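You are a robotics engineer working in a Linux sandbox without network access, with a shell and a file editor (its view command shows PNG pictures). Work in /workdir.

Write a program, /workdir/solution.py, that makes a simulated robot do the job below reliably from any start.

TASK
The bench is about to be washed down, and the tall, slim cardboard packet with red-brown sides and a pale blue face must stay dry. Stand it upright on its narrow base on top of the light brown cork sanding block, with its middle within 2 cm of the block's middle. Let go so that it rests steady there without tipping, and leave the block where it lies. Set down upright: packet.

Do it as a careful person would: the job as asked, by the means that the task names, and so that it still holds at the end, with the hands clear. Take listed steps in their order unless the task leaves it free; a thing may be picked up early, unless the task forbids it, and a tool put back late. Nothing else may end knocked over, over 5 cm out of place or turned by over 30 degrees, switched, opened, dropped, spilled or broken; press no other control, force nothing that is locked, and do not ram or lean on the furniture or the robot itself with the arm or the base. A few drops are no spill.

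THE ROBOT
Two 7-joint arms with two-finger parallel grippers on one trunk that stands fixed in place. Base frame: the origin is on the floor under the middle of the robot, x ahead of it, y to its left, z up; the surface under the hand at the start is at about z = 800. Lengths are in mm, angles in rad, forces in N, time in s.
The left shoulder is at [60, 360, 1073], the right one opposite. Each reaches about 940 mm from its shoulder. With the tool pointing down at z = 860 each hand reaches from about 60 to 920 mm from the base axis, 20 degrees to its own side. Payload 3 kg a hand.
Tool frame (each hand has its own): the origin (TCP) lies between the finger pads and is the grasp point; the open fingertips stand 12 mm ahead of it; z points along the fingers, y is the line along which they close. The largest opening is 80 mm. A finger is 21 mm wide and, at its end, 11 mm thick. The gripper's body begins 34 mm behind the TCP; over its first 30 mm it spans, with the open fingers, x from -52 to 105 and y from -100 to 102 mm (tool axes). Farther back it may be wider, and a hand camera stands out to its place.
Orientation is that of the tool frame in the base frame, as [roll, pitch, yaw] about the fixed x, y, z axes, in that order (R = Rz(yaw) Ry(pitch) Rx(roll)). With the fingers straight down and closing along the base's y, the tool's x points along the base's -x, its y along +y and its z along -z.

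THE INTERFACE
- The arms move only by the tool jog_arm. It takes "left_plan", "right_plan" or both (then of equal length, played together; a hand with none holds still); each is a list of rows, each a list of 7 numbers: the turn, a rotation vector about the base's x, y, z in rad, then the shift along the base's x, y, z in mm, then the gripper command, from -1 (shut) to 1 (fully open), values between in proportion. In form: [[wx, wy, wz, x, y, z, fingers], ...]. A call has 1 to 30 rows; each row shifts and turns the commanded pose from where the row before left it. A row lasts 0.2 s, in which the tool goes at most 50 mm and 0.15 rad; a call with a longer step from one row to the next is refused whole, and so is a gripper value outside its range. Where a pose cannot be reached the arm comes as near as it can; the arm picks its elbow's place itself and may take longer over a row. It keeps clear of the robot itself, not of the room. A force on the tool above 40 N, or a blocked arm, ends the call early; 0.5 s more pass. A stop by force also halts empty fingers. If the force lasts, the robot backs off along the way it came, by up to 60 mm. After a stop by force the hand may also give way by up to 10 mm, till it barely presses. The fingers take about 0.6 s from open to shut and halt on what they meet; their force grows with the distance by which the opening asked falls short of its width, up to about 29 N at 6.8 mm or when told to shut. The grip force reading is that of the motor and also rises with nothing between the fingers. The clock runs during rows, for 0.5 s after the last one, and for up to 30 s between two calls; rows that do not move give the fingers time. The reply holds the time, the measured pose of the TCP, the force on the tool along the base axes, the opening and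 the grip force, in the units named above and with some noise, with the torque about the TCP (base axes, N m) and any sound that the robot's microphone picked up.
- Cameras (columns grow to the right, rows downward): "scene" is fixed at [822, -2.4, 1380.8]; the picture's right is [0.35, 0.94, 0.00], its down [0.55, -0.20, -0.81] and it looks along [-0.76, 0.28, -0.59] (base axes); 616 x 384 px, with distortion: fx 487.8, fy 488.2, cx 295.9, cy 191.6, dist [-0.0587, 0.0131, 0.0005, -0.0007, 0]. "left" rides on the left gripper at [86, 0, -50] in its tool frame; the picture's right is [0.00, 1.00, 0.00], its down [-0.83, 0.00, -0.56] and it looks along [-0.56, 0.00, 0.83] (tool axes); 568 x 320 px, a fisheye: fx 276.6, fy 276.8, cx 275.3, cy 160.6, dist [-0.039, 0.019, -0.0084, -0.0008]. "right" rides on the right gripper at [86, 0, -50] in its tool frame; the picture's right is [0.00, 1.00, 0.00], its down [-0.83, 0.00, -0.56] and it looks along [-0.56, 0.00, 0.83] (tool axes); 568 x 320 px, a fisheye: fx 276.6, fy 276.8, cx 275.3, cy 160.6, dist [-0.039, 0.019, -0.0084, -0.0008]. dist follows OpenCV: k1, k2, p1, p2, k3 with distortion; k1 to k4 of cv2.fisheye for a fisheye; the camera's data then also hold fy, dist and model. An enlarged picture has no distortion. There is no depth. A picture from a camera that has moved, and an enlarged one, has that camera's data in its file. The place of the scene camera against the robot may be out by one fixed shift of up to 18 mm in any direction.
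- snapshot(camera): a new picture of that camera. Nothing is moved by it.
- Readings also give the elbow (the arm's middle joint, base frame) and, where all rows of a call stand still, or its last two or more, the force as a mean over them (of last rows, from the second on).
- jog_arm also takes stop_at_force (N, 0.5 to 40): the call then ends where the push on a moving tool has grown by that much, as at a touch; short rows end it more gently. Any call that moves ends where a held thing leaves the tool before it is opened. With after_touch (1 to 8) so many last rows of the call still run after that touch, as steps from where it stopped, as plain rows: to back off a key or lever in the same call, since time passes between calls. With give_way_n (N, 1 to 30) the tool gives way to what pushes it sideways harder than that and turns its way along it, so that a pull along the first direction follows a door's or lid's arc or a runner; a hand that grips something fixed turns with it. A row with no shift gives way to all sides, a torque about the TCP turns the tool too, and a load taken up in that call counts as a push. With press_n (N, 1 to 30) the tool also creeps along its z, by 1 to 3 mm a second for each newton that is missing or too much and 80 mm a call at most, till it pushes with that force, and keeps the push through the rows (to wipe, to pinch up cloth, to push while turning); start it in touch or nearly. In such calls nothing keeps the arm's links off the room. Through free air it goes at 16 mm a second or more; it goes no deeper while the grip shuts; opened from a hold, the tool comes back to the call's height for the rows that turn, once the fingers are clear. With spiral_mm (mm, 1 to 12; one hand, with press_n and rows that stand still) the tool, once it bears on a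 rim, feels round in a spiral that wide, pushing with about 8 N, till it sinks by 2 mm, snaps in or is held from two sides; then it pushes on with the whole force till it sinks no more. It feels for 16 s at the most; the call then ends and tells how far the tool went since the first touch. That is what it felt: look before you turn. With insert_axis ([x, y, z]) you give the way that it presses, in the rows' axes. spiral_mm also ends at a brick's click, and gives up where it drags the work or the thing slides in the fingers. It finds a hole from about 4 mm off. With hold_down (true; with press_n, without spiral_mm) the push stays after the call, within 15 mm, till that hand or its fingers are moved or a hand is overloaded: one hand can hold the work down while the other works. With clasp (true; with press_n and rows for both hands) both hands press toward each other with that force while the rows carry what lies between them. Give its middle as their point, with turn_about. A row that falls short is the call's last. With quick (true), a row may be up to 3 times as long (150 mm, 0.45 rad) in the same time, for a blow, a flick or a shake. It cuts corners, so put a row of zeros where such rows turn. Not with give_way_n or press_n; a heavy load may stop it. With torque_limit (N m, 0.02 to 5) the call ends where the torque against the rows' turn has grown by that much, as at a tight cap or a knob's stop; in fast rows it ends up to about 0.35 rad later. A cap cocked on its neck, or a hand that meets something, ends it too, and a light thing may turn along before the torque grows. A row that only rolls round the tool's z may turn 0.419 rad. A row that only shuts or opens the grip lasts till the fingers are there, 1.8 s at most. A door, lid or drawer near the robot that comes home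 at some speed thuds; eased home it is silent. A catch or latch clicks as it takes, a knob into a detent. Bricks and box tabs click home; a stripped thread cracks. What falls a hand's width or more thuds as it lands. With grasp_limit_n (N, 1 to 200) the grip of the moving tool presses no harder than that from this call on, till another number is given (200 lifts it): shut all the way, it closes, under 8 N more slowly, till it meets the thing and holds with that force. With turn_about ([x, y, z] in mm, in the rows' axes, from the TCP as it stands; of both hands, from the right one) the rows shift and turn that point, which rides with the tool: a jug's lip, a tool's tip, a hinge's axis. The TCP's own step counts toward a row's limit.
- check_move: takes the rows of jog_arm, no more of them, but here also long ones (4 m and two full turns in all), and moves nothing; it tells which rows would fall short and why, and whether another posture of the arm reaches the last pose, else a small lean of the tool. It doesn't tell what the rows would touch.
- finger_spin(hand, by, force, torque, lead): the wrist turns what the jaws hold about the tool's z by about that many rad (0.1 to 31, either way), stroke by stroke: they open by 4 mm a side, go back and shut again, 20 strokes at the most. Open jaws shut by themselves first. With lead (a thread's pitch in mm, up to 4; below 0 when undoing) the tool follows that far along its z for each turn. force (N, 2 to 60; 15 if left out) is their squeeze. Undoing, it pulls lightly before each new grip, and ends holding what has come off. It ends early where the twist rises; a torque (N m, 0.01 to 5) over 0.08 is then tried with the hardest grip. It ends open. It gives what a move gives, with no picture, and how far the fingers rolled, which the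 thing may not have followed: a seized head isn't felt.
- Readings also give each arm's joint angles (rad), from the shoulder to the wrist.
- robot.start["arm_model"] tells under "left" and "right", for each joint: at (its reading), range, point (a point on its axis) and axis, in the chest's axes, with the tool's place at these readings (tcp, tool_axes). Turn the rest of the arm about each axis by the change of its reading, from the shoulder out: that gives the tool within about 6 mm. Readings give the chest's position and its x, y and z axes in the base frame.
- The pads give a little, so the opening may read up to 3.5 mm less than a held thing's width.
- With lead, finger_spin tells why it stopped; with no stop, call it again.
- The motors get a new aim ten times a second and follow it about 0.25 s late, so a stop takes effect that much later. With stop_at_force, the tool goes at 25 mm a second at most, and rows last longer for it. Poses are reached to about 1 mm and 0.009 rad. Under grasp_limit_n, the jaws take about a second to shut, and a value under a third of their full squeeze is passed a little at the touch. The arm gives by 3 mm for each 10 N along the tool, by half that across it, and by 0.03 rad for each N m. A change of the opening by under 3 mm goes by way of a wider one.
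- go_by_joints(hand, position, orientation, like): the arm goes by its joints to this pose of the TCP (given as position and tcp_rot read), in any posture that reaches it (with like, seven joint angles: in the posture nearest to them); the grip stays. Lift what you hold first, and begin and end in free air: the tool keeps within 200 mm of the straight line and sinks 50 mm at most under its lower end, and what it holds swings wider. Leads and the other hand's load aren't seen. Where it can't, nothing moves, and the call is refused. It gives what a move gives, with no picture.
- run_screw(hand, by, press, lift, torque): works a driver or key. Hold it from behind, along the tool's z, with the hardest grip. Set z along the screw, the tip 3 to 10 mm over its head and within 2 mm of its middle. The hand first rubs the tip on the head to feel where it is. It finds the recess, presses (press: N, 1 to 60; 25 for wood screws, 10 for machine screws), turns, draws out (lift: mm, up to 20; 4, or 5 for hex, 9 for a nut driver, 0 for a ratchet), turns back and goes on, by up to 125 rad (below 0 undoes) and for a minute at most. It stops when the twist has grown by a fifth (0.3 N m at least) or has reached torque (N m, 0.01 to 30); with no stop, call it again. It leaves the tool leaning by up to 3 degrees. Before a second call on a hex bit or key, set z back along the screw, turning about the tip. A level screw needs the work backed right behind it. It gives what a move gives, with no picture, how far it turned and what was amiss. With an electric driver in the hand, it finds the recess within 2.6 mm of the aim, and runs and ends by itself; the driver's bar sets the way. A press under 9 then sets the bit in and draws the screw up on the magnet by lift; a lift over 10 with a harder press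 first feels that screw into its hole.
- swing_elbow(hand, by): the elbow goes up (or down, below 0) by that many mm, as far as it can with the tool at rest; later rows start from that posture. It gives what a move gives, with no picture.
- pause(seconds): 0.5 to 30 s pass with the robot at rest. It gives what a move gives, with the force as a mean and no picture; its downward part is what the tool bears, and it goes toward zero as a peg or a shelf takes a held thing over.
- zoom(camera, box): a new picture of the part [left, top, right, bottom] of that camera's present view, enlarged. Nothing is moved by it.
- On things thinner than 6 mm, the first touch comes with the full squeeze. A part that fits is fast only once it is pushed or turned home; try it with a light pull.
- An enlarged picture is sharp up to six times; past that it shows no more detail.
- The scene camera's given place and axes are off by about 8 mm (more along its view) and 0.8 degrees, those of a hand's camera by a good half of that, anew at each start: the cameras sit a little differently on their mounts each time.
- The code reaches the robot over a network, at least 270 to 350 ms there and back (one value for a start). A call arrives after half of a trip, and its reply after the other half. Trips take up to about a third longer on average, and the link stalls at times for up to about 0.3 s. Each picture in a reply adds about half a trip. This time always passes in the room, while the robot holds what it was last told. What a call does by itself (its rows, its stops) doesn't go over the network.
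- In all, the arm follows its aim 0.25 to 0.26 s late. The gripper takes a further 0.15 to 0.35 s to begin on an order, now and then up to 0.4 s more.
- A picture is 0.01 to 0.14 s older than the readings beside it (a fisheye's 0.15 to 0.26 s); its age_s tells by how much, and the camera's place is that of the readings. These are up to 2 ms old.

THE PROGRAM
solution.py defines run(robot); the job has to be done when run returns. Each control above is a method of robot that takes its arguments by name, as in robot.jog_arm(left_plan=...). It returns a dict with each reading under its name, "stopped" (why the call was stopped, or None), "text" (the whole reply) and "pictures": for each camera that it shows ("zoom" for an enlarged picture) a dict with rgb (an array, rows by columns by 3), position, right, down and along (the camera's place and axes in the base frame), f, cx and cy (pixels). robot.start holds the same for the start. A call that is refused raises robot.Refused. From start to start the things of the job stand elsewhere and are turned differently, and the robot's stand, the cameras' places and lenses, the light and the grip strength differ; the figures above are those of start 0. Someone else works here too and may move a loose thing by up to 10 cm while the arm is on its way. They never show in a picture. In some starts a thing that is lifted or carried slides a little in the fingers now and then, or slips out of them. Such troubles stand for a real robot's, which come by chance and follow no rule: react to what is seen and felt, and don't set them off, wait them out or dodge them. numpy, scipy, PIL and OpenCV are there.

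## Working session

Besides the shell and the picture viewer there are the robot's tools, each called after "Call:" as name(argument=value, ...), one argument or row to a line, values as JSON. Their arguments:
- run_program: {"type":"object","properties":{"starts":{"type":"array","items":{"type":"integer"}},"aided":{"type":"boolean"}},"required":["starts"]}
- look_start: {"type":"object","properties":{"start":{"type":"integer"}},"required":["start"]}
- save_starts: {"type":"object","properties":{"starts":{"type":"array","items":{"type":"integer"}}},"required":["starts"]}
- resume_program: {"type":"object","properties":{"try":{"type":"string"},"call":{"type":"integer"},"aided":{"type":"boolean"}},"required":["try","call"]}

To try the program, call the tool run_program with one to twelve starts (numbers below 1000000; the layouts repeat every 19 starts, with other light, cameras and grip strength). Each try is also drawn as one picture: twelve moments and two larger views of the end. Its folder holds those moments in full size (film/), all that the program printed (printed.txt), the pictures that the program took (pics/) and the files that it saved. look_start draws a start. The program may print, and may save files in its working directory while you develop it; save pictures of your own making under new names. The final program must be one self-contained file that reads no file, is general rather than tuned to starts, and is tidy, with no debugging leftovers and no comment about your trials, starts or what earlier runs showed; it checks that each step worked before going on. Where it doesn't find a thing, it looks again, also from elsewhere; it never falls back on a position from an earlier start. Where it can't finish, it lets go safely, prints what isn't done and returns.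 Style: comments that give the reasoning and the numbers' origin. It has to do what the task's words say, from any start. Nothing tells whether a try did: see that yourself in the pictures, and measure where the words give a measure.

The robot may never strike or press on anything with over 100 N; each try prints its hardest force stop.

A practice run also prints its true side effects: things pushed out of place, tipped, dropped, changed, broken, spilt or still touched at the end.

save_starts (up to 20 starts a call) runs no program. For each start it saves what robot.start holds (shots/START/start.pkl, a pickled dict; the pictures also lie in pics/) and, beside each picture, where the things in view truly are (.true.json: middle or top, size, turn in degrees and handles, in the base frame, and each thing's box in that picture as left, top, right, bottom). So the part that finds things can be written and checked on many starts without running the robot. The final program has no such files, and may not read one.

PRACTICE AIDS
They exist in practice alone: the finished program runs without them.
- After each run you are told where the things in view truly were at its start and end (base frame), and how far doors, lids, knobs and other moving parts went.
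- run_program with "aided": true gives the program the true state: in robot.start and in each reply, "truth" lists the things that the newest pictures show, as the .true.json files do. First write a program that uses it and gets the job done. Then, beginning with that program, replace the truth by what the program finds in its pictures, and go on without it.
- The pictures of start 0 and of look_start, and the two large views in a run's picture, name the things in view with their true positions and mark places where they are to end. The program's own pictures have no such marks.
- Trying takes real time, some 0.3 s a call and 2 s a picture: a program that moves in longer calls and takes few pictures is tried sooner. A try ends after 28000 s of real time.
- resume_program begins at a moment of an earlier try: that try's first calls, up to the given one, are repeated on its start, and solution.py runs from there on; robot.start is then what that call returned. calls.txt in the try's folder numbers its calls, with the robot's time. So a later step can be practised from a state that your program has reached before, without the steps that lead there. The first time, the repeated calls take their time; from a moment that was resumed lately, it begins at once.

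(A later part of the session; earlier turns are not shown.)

View /workdir/runs/019_start123/film.png

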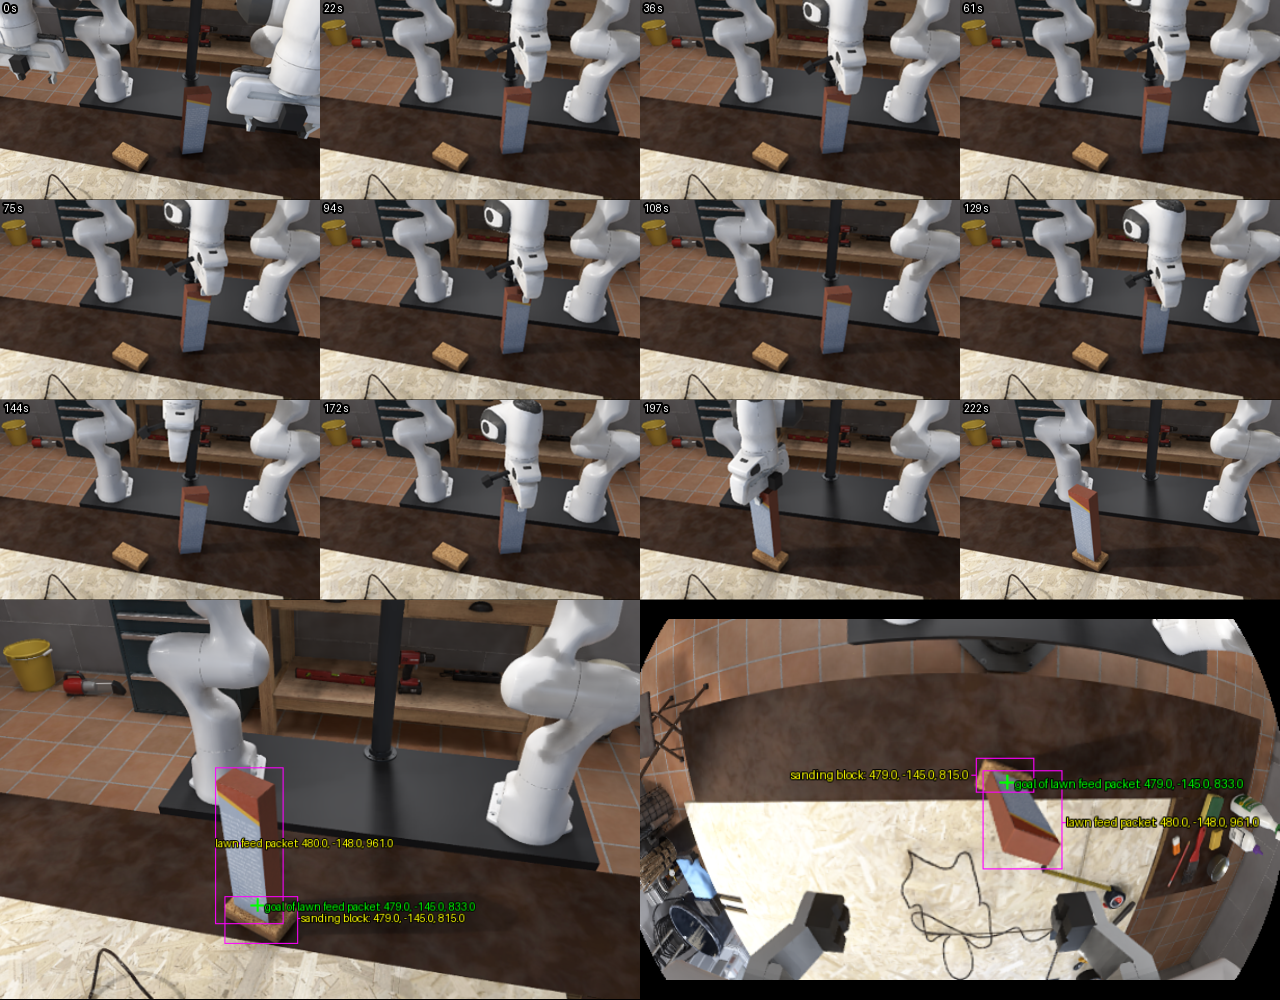

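Call:
run_program(
  starts=[132,133,134,135,136,137,138],
)

```text
start 132: the program ran to its end; ended at 173 s after 78 calls; force stops 0; side effects: none; picture: runs/020_start132/film.png
truly, at the start (base frame, mm): lawn feed packet middle [365.0, 294.0, 931.0], turned 17.0 degrees; sanding block middle [433.0, -182.0, 815.0], turned 53.0 degrees; measuring tape hook middle [770.0, 41.0, 817.0], slid to 50.0 (shut 0.0, open 50.0)
truly, at the end (base frame, mm): lawn feed packet middle [434.0, -179.0, 961.0], turned -128.0 degrees; sanding block middle [433.0, -182.0, 815.0], turned 53.0 degrees
truly, parts that move: measuring tape hook slides from 0 (shut) to 50 (open) mm: 50 at the start, 50 to 50 on the way, 50 at the end; measuring tape slides from 0 (shut) to 50 (open) mm: 50 at the start, 50 to 50 on the way, 50 at the end
Setback: the packet slipped out of the fingers.
Setback: the packet has slid too far down in the fingers.
Done: the packet stands on the block, 6 mm from its middle.

start 133: the program ran to its end; ended at 73 s after 32 calls; force stops 0; side effects: none; picture: runs/020_start133/film.png
truly, at the start (base frame, mm): lawn feed packet middle [292.0, 183.0, 931.0], turned -139.0 degrees; sanding block middle [374.0, 83.0, 815.0], turned 179.0 degrees; sponge middle [629.0, 590.0, 816.0]; spray bottle trigger middle [614.0, 801.0, 1025.0], turned to -0.0 degrees (shut 0.0, open 20.0); measuring tape hook middle [720.0, 41.0, 817.0], slid to 50.0 (shut 0.0, open 50.0); spray bottle middle [620.0, 765.0, 935.0], turned -80.0 degrees; measuring tape middle [745.0, 99.0, 817.0], slid to 50.0 (shut 0.0, open 50.0); eraser middle [749.0, 475.0, 806.0], turned -155.0 degrees
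truly, at the end (base frame, mm): lawn feed packet middle [372.0, 83.0, 961.0], turned 178.0 degrees; sanding block middle [374.0, 83.0, 815.0], turned 179.0 degrees
truly, parts that move: spray bottle trigger turns from 0 (shut) to 20 (open) degrees: -0 at the start, -0 to -0 on the way, -0 at the end; measuring tape hook slides from 0 (shut) to 50 (open) mm: 50 at the start, 50 to 50 on the way, 50 at the end; measuring tape slides from 0 (shut) to 50 (open) mm: 50 at the start, 50 to 50 on the way, 50 at the end
Done: the packet stands on the block, 5 mm from its middle.

start 134: the program ran to its end; ended at 69 s after 32 calls; force stops 0; side effects: none; picture: runs/020_start134/film.png
truly, at the start (base frame, mm): lawn feed packet middle [315.0, 25.0, 931.0], turned -156.0 degrees; sanding block middle [409.0, -225.0, 815.0], turned 19.0 degrees; measuring tape middle [745.0, 99.0, 817.0], slid to 50.0 (shut 0.0, open 50.0); measuring tape hook middle [720.0, 41.0, 817.0], slid to 50.0 (shut 0.0, open 50.0); measuring tape middle [763.0, 146.0, 817.0], slid to 50.0 (shut 0.0, open 50.0); measuring tape middle [781.0, 193.0, 817.0], slid to 50.0 (shut 0.0, open 50.0); measuring tape middle [799.0, 239.0, 817.0], slid to 44.0 (shut 0.0, open 50.0); tape measure middle [842.0, 277.0, 817.0], turned -111.0 degrees; tape release button middle [869.0, 254.0, 817.0], slid to -0.0 (shut 0.0, open 3.0)
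truly, at the end (base frame, mm): lawn feed packet middle [407.0, -226.0, 961.0], turned -162.0 degrees; sanding block middle [409.0, -225.0, 815.0], turned 19.0 degrees
truly, parts that move: measuring tape slides from 0 (shut) to 50 (open) mm: 50 at the start, 44 to 50 on the way, 44 at the end; measuring tape hook slides from 0 (shut) to 50 (open) mm: 50 at the start, 50 to 50 on the way, 50 at the end; tape release button slides from 0 (shut) to 3 (open) mm: -0 at the start, -0 to -0 on the way, -0 at the end; spray bottle trigger turns from 0 (shut) to 20 (open) degrees: -0 at the start, -0 to -0 on the way, -0 at the end
Done: the packet stands on the block, 1 mm from its middle.

start 135: the program ran to its end; ended at 158 s after 67 calls; force stops 0; side effects: none; picture: runs/020_start135/film.png
truly, at the start (base frame, mm): lawn feed packet middle [298.0, -49.0, 931.0], turned -85.0 degrees; sanding block middle [468.0, -311.0, 815.0], turned 68.0 degrees; measuring tape hook middle [720.0, -59.0, 817.0], slid to 50.0 (shut 0.0, open 50.0); measuring tape middle [745.0, -1.0, 817.0], slid to 50.0 (shut 0.0, open 50.0); measuring tape middle [763.0, 46.0, 817.0], slid to 50.0 (shut 0.0, open 50.0); measuring tape middle [781.0, 93.0, 817.0], slid to 50.0 (shut 0.0, open 50.0)
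truly, at the end (base frame, mm): lawn feed packet middle [467.0, -312.0, 961.0], turned -111.0 degrees; sanding block middle [468.0, -311.0, 815.0], turned 68.0 degrees
truly, parts that move: measuring tape hook slides from 0 (shut) to 50 (open) mm: 50 at the start, 50 to 50 on the way, 50 at the end; measuring tape slides from 0 (shut) to 50 (open) mm: 50 at the start, 50 to 50 on the way, 50 at the end; spray bottle trigger turns from 0 (shut) to 20 (open) degrees: -0 at the start, -0 to -0 on the way, -0 at the end
Setback: the packet slipped out of the fingers.
Setback: the packet slipped out of the fingers.
Done: the packet stands on the block, 10 mm from its middle.

start 136: the program ran to its end; ended at 196 s after 79 calls; force stops 0; side effects: none; picture: runs/020_start136/film.png
truly, at the start (base frame, mm): lawn feed packet middle [415.0, 90.0, 931.0], turned -90.0 degrees; sanding block middle [448.0, -260.0, 815.0], turned -94.0 degrees
truly, at the end (base frame, mm): lawn feed packet middle [446.0, -264.0, 961.0], turned -95.0 degrees; sanding block middle [448.0, -260.0, 815.0], turned -94.0 degrees
truly, parts that move: spray bottle trigger turns from 0 (shut) to 20 (open) degrees: -0 at the start, -0 to -0 on the way, -0 at the end; measuring tape hook slides from 0 (shut) to 50 (open) mm: 50 at the start, 50 to 50 on the way, 50 at the end; measuring tape slides from 0 (shut) to 50 (open) mm: 50 at the start, 50 to 50 on the way, 50 at the end
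Setback: the packet has slid too far down in the fingers.
Setback: the packet has slid too far down in the fingers.
Done: the packet stands on the block, 3 mm from its middle.

start 137: the program ran to its end; ended at 79 s after 33 calls; force stops 0; side effects: none; picture: runs/020_start137/film.png
truly, at the start (base frame, mm): lawn feed packet middle [517.0, 143.0, 931.0], turned 71.0 degrees; sanding block middle [396.0, -67.0, 815.0], turned 156.0 degrees; eraser middle [623.0, 425.0, 806.0], turned -155.0 degrees; sponge middle [503.0, 540.0, 816.0]; pencil middle [698.0, 475.0, 804.0], turned 172.0 degrees; paint brush middle [673.0, 540.0, 808.0], turned 4.0 degrees; measuring tape middle [799.0, 189.0, 817.0], slid to 44.0 (shut 0.0, open 50.0); measuring tape middle [781.0, 142.0, 817.0], slid to 50.0 (shut 0.0, open 50.0); tape measure middle [842.0, 226.0, 817.0], turned -111.0 degrees; measuring tape middle [763.0, 96.0, 817.0], slid to 50.0 (shut 0.0, open 50.0); measuring tape hook middle [720.0, -9.0, 817.0], slid to 50.0 (shut 0.0, open 50.0); beeswax block middle [613.0, 625.0, 811.0], turned -168.0 degrees; twisted wire middle [900.0, -195.0, 840.0]; spray bottle trigger middle [488.0, 751.0, 1025.0], turned to -0.0 degrees (shut 0.0, open 20.0)
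truly, at the end (base frame, mm): lawn feed packet middle [394.0, -67.0, 961.0], turned -23.0 degrees; sanding block middle [396.0, -67.0, 815.0], turned 156.0 degrees
truly, parts that move: measuring tape slides from 0 (shut) to 50 (open) mm: 44 at the start, 44 to 50 on the way, 50 at the end; measuring tape hook slides from 0 (shut) to 50 (open) mm: 50 at the start, 50 to 50 on the way, 50 at the end; spray bottle trigger turns from 0 (shut) to 20 (open) degrees: -0 at the start, -0 to -0 on the way, -0 at the end; tape release button slides from 0 (shut) to 3 (open) mm: -0 at the start, -0 to -0 on the way, -0 at the end
Done: the packet stands on the block, 2 mm from its middle.

start 138: the program ran to its end; ended at 85 s after 36 calls; force stops 0; side effects: none; picture: runs/020_start138/film.png
truly, at the start (base frame, mm): lawn feed packet middle [316.0, 153.0, 931.0], turned 149.0 degrees; sanding block middle [379.0, -40.0, 815.0], turned -101.0 degrees; measuring tape hook middle [670.0, -59.0, 817.0], slid to 50.0 (shut 0.0, open 50.0); measuring tape middle [695.0, -1.0, 817.0], slid to 50.0 (shut 0.0, open 50.0); spray bottle trigger middle [533.0, 670.0, 1025.0], turned to -0.0 degrees (shut 0.0, open 20.0); sponge middle [550.0, 459.0, 816.0]; measuring tape middle [713.0, 46.0, 817.0], slid to 50.0 (shut 0.0, open 50.0); eraser middle [670.0, 344.0, 806.0], turned -155.0 degrees; spray bottle middle [540.0, 633.0, 935.0], turned -80.0 degrees; measuring tape middle [731.0, 93.0, 817.0], slid to 50.0 (shut 0.0, open 50.0); twisted wire middle [850.0, -244.0, 840.0]; paint brush middle [720.0, 459.0, 808.0], turned 4.0 degrees; beeswax block middle [660.0, 544.0, 811.0], turned -168.0 degrees; measuring tape middle [749.0, 139.0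, 817.0], slid to 44.0 (shut 0.0, open 50.0); pencil middle [745.0, 394.0, 804.0], turned 172.0 degrees
truly, at the end (base frame, mm): lawn feed packet middle [379.0, -44.0, 961.0], turned -103.0 degrees; sanding block middle [379.0, -40.0, 815.0], turned -101.0 degrees
truly, parts that move: measuring tape hook slides from 0 (shut) to 50 (open) mm: 50 at the start, 50 to 50 on the way, 50 at the end; measuring tape slides from 0 (shut) to 50 (open) mm: 50 at the start, 44 to 50 on the way, 50 at the end; spray bottle trigger turns from 0 (shut) to 20 (open) degrees: -0 at the start, -0 to -0 on the way, -0 at the end
Done: the packet stands on the block, 3 mm from its middle.
```

```bash
cd /workdir; for d in runs/019_* runs/020_*; do echo "== $d"; cat $d/printed.txt; done; md5sum solution.py; grep -nE "open\(|import |pickle|json|truth|imwrite|save" solution.py; ls runs/020_start132
```

```text
== runs/019_start120
Done: the packet stands on the block, 4 mm from its middle.
== runs/019_start121
Done: the packet stands on the block, 3 mm from its middle.
== runs/019_start122
Done: the packet stands on the block, 5 mm from its middle.
== runs/019_start123
Setback: the packet slipped out of the fingers.
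Setback: the packet has slid too far down in the fingers.
Setback: the packet slipped out of the fingers.
Done: the packet stands on the block, 4 mm from its middle.
== runs/019_start124
Done: the packet stands on the block, 2 mm from its middle.
== runs/019_start125
Done: the packet stands on the block, 1 mm from its middle.
== runs/019_start126
Done: the packet stands on the block, 1 mm from its middle.
== runs/019_start127
Done: the packet stands on the block, 5 mm from its middle.
== runs/019_start128
Done: the packet stands on the block, 6 mm from its middle.
== runs/019_start129
Done: the packet stands on the block, 3 mm from its middle.
== runs/019_start130
Done: the packet stands on the block, 4 mm from its middle.
== runs/019_start131
Done: the packet stands on the block, 3 mm from its middle.
== runs/020_start132
Setback: the packet slipped out of the fingers.
Setback: the packet has slid too far down in the fingers.
Done: the packet stands on the block, 6 mm from its middle.
== runs/020_start133
Done: the packet stands on the block, 5 mm from its middle.
== runs/020_start134
Done: the packet stands on the block, 1 mm from its middle.
== runs/020_start135
Setback: the packet slipped out of the fingers.
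Setback: the packet slipped out of the fingers.
Done: the packet stands on the block, 10 mm from its middle.
== runs/020_start136
Setback: the packet has slid too far down in the fingers.
Setback: the packet has slid too far down in the fingers.
Done: the packet stands on the block, 3 mm from its middle.
== runs/020_start137
Done: the packet stands on the block, 2 mm from its middle.
== runs/020_start138
Done: the packet stands on the block, 3 mm from its middle.
649ee25f2ef032f63ae434f1fc6df2a4  solution.py
10:import copy
11:import itertools
12:from collections import namedtuple
14:import cv2
15:import numpy as np
16:from scipy.spatial.transform import Rotation
calls.txt
film
film.png
pics
printed.txt
solution.py
```

View /workdir/runs/020_start135/film.png

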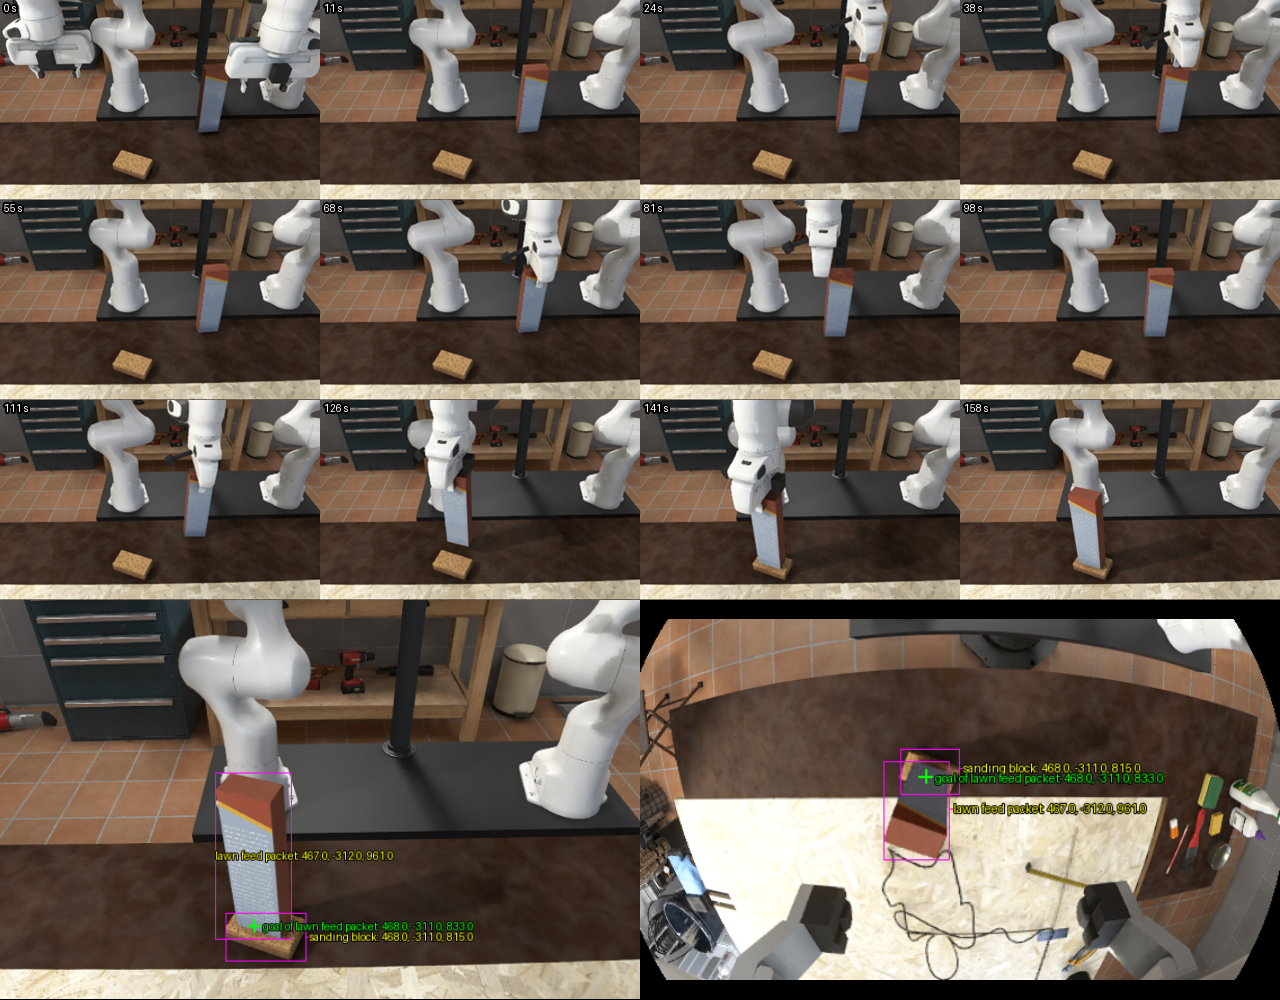

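View /workdir/runs/020_start136/film.png

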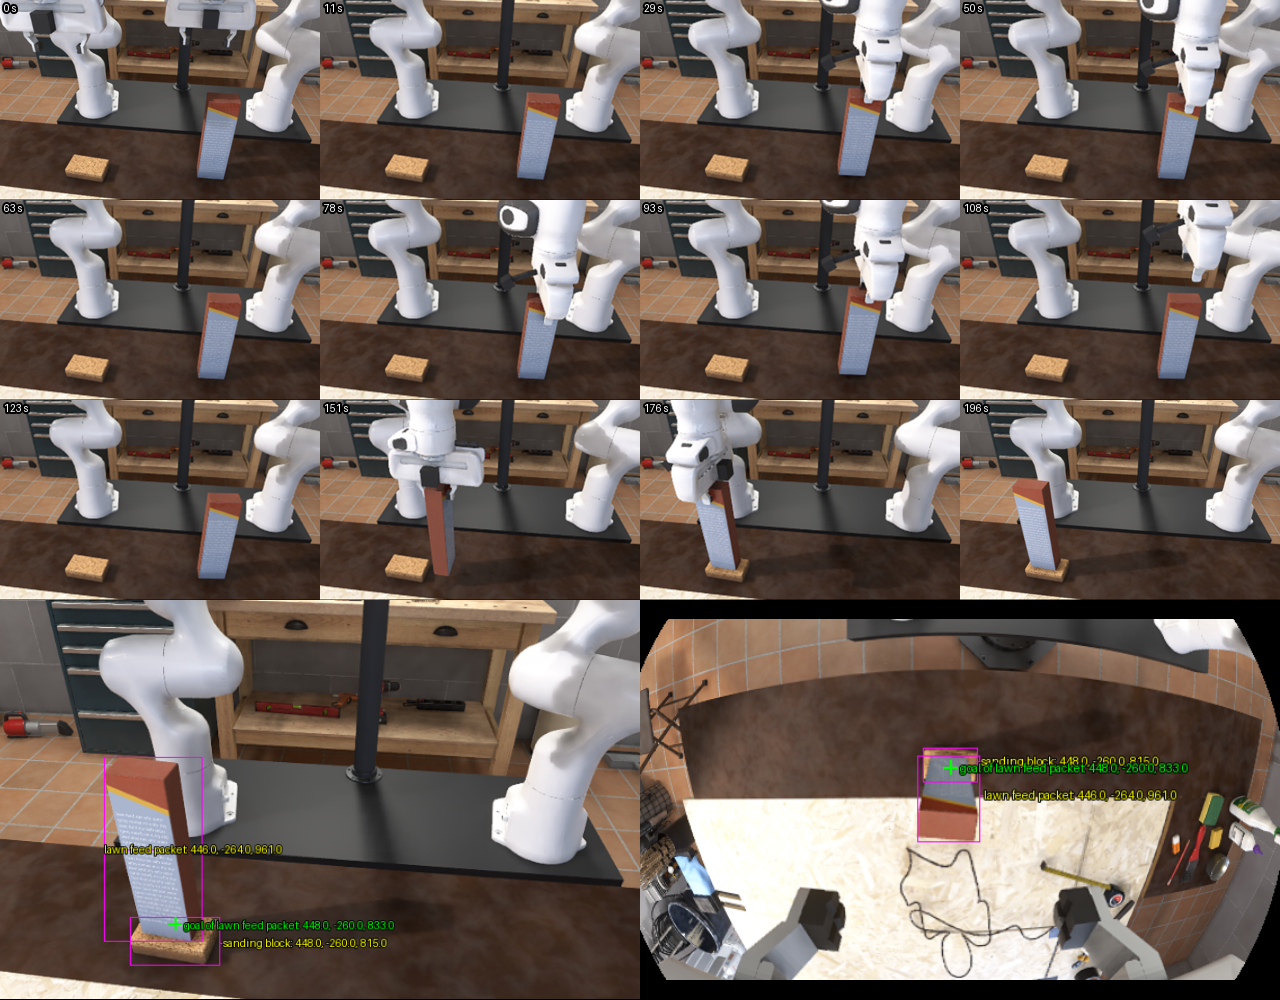

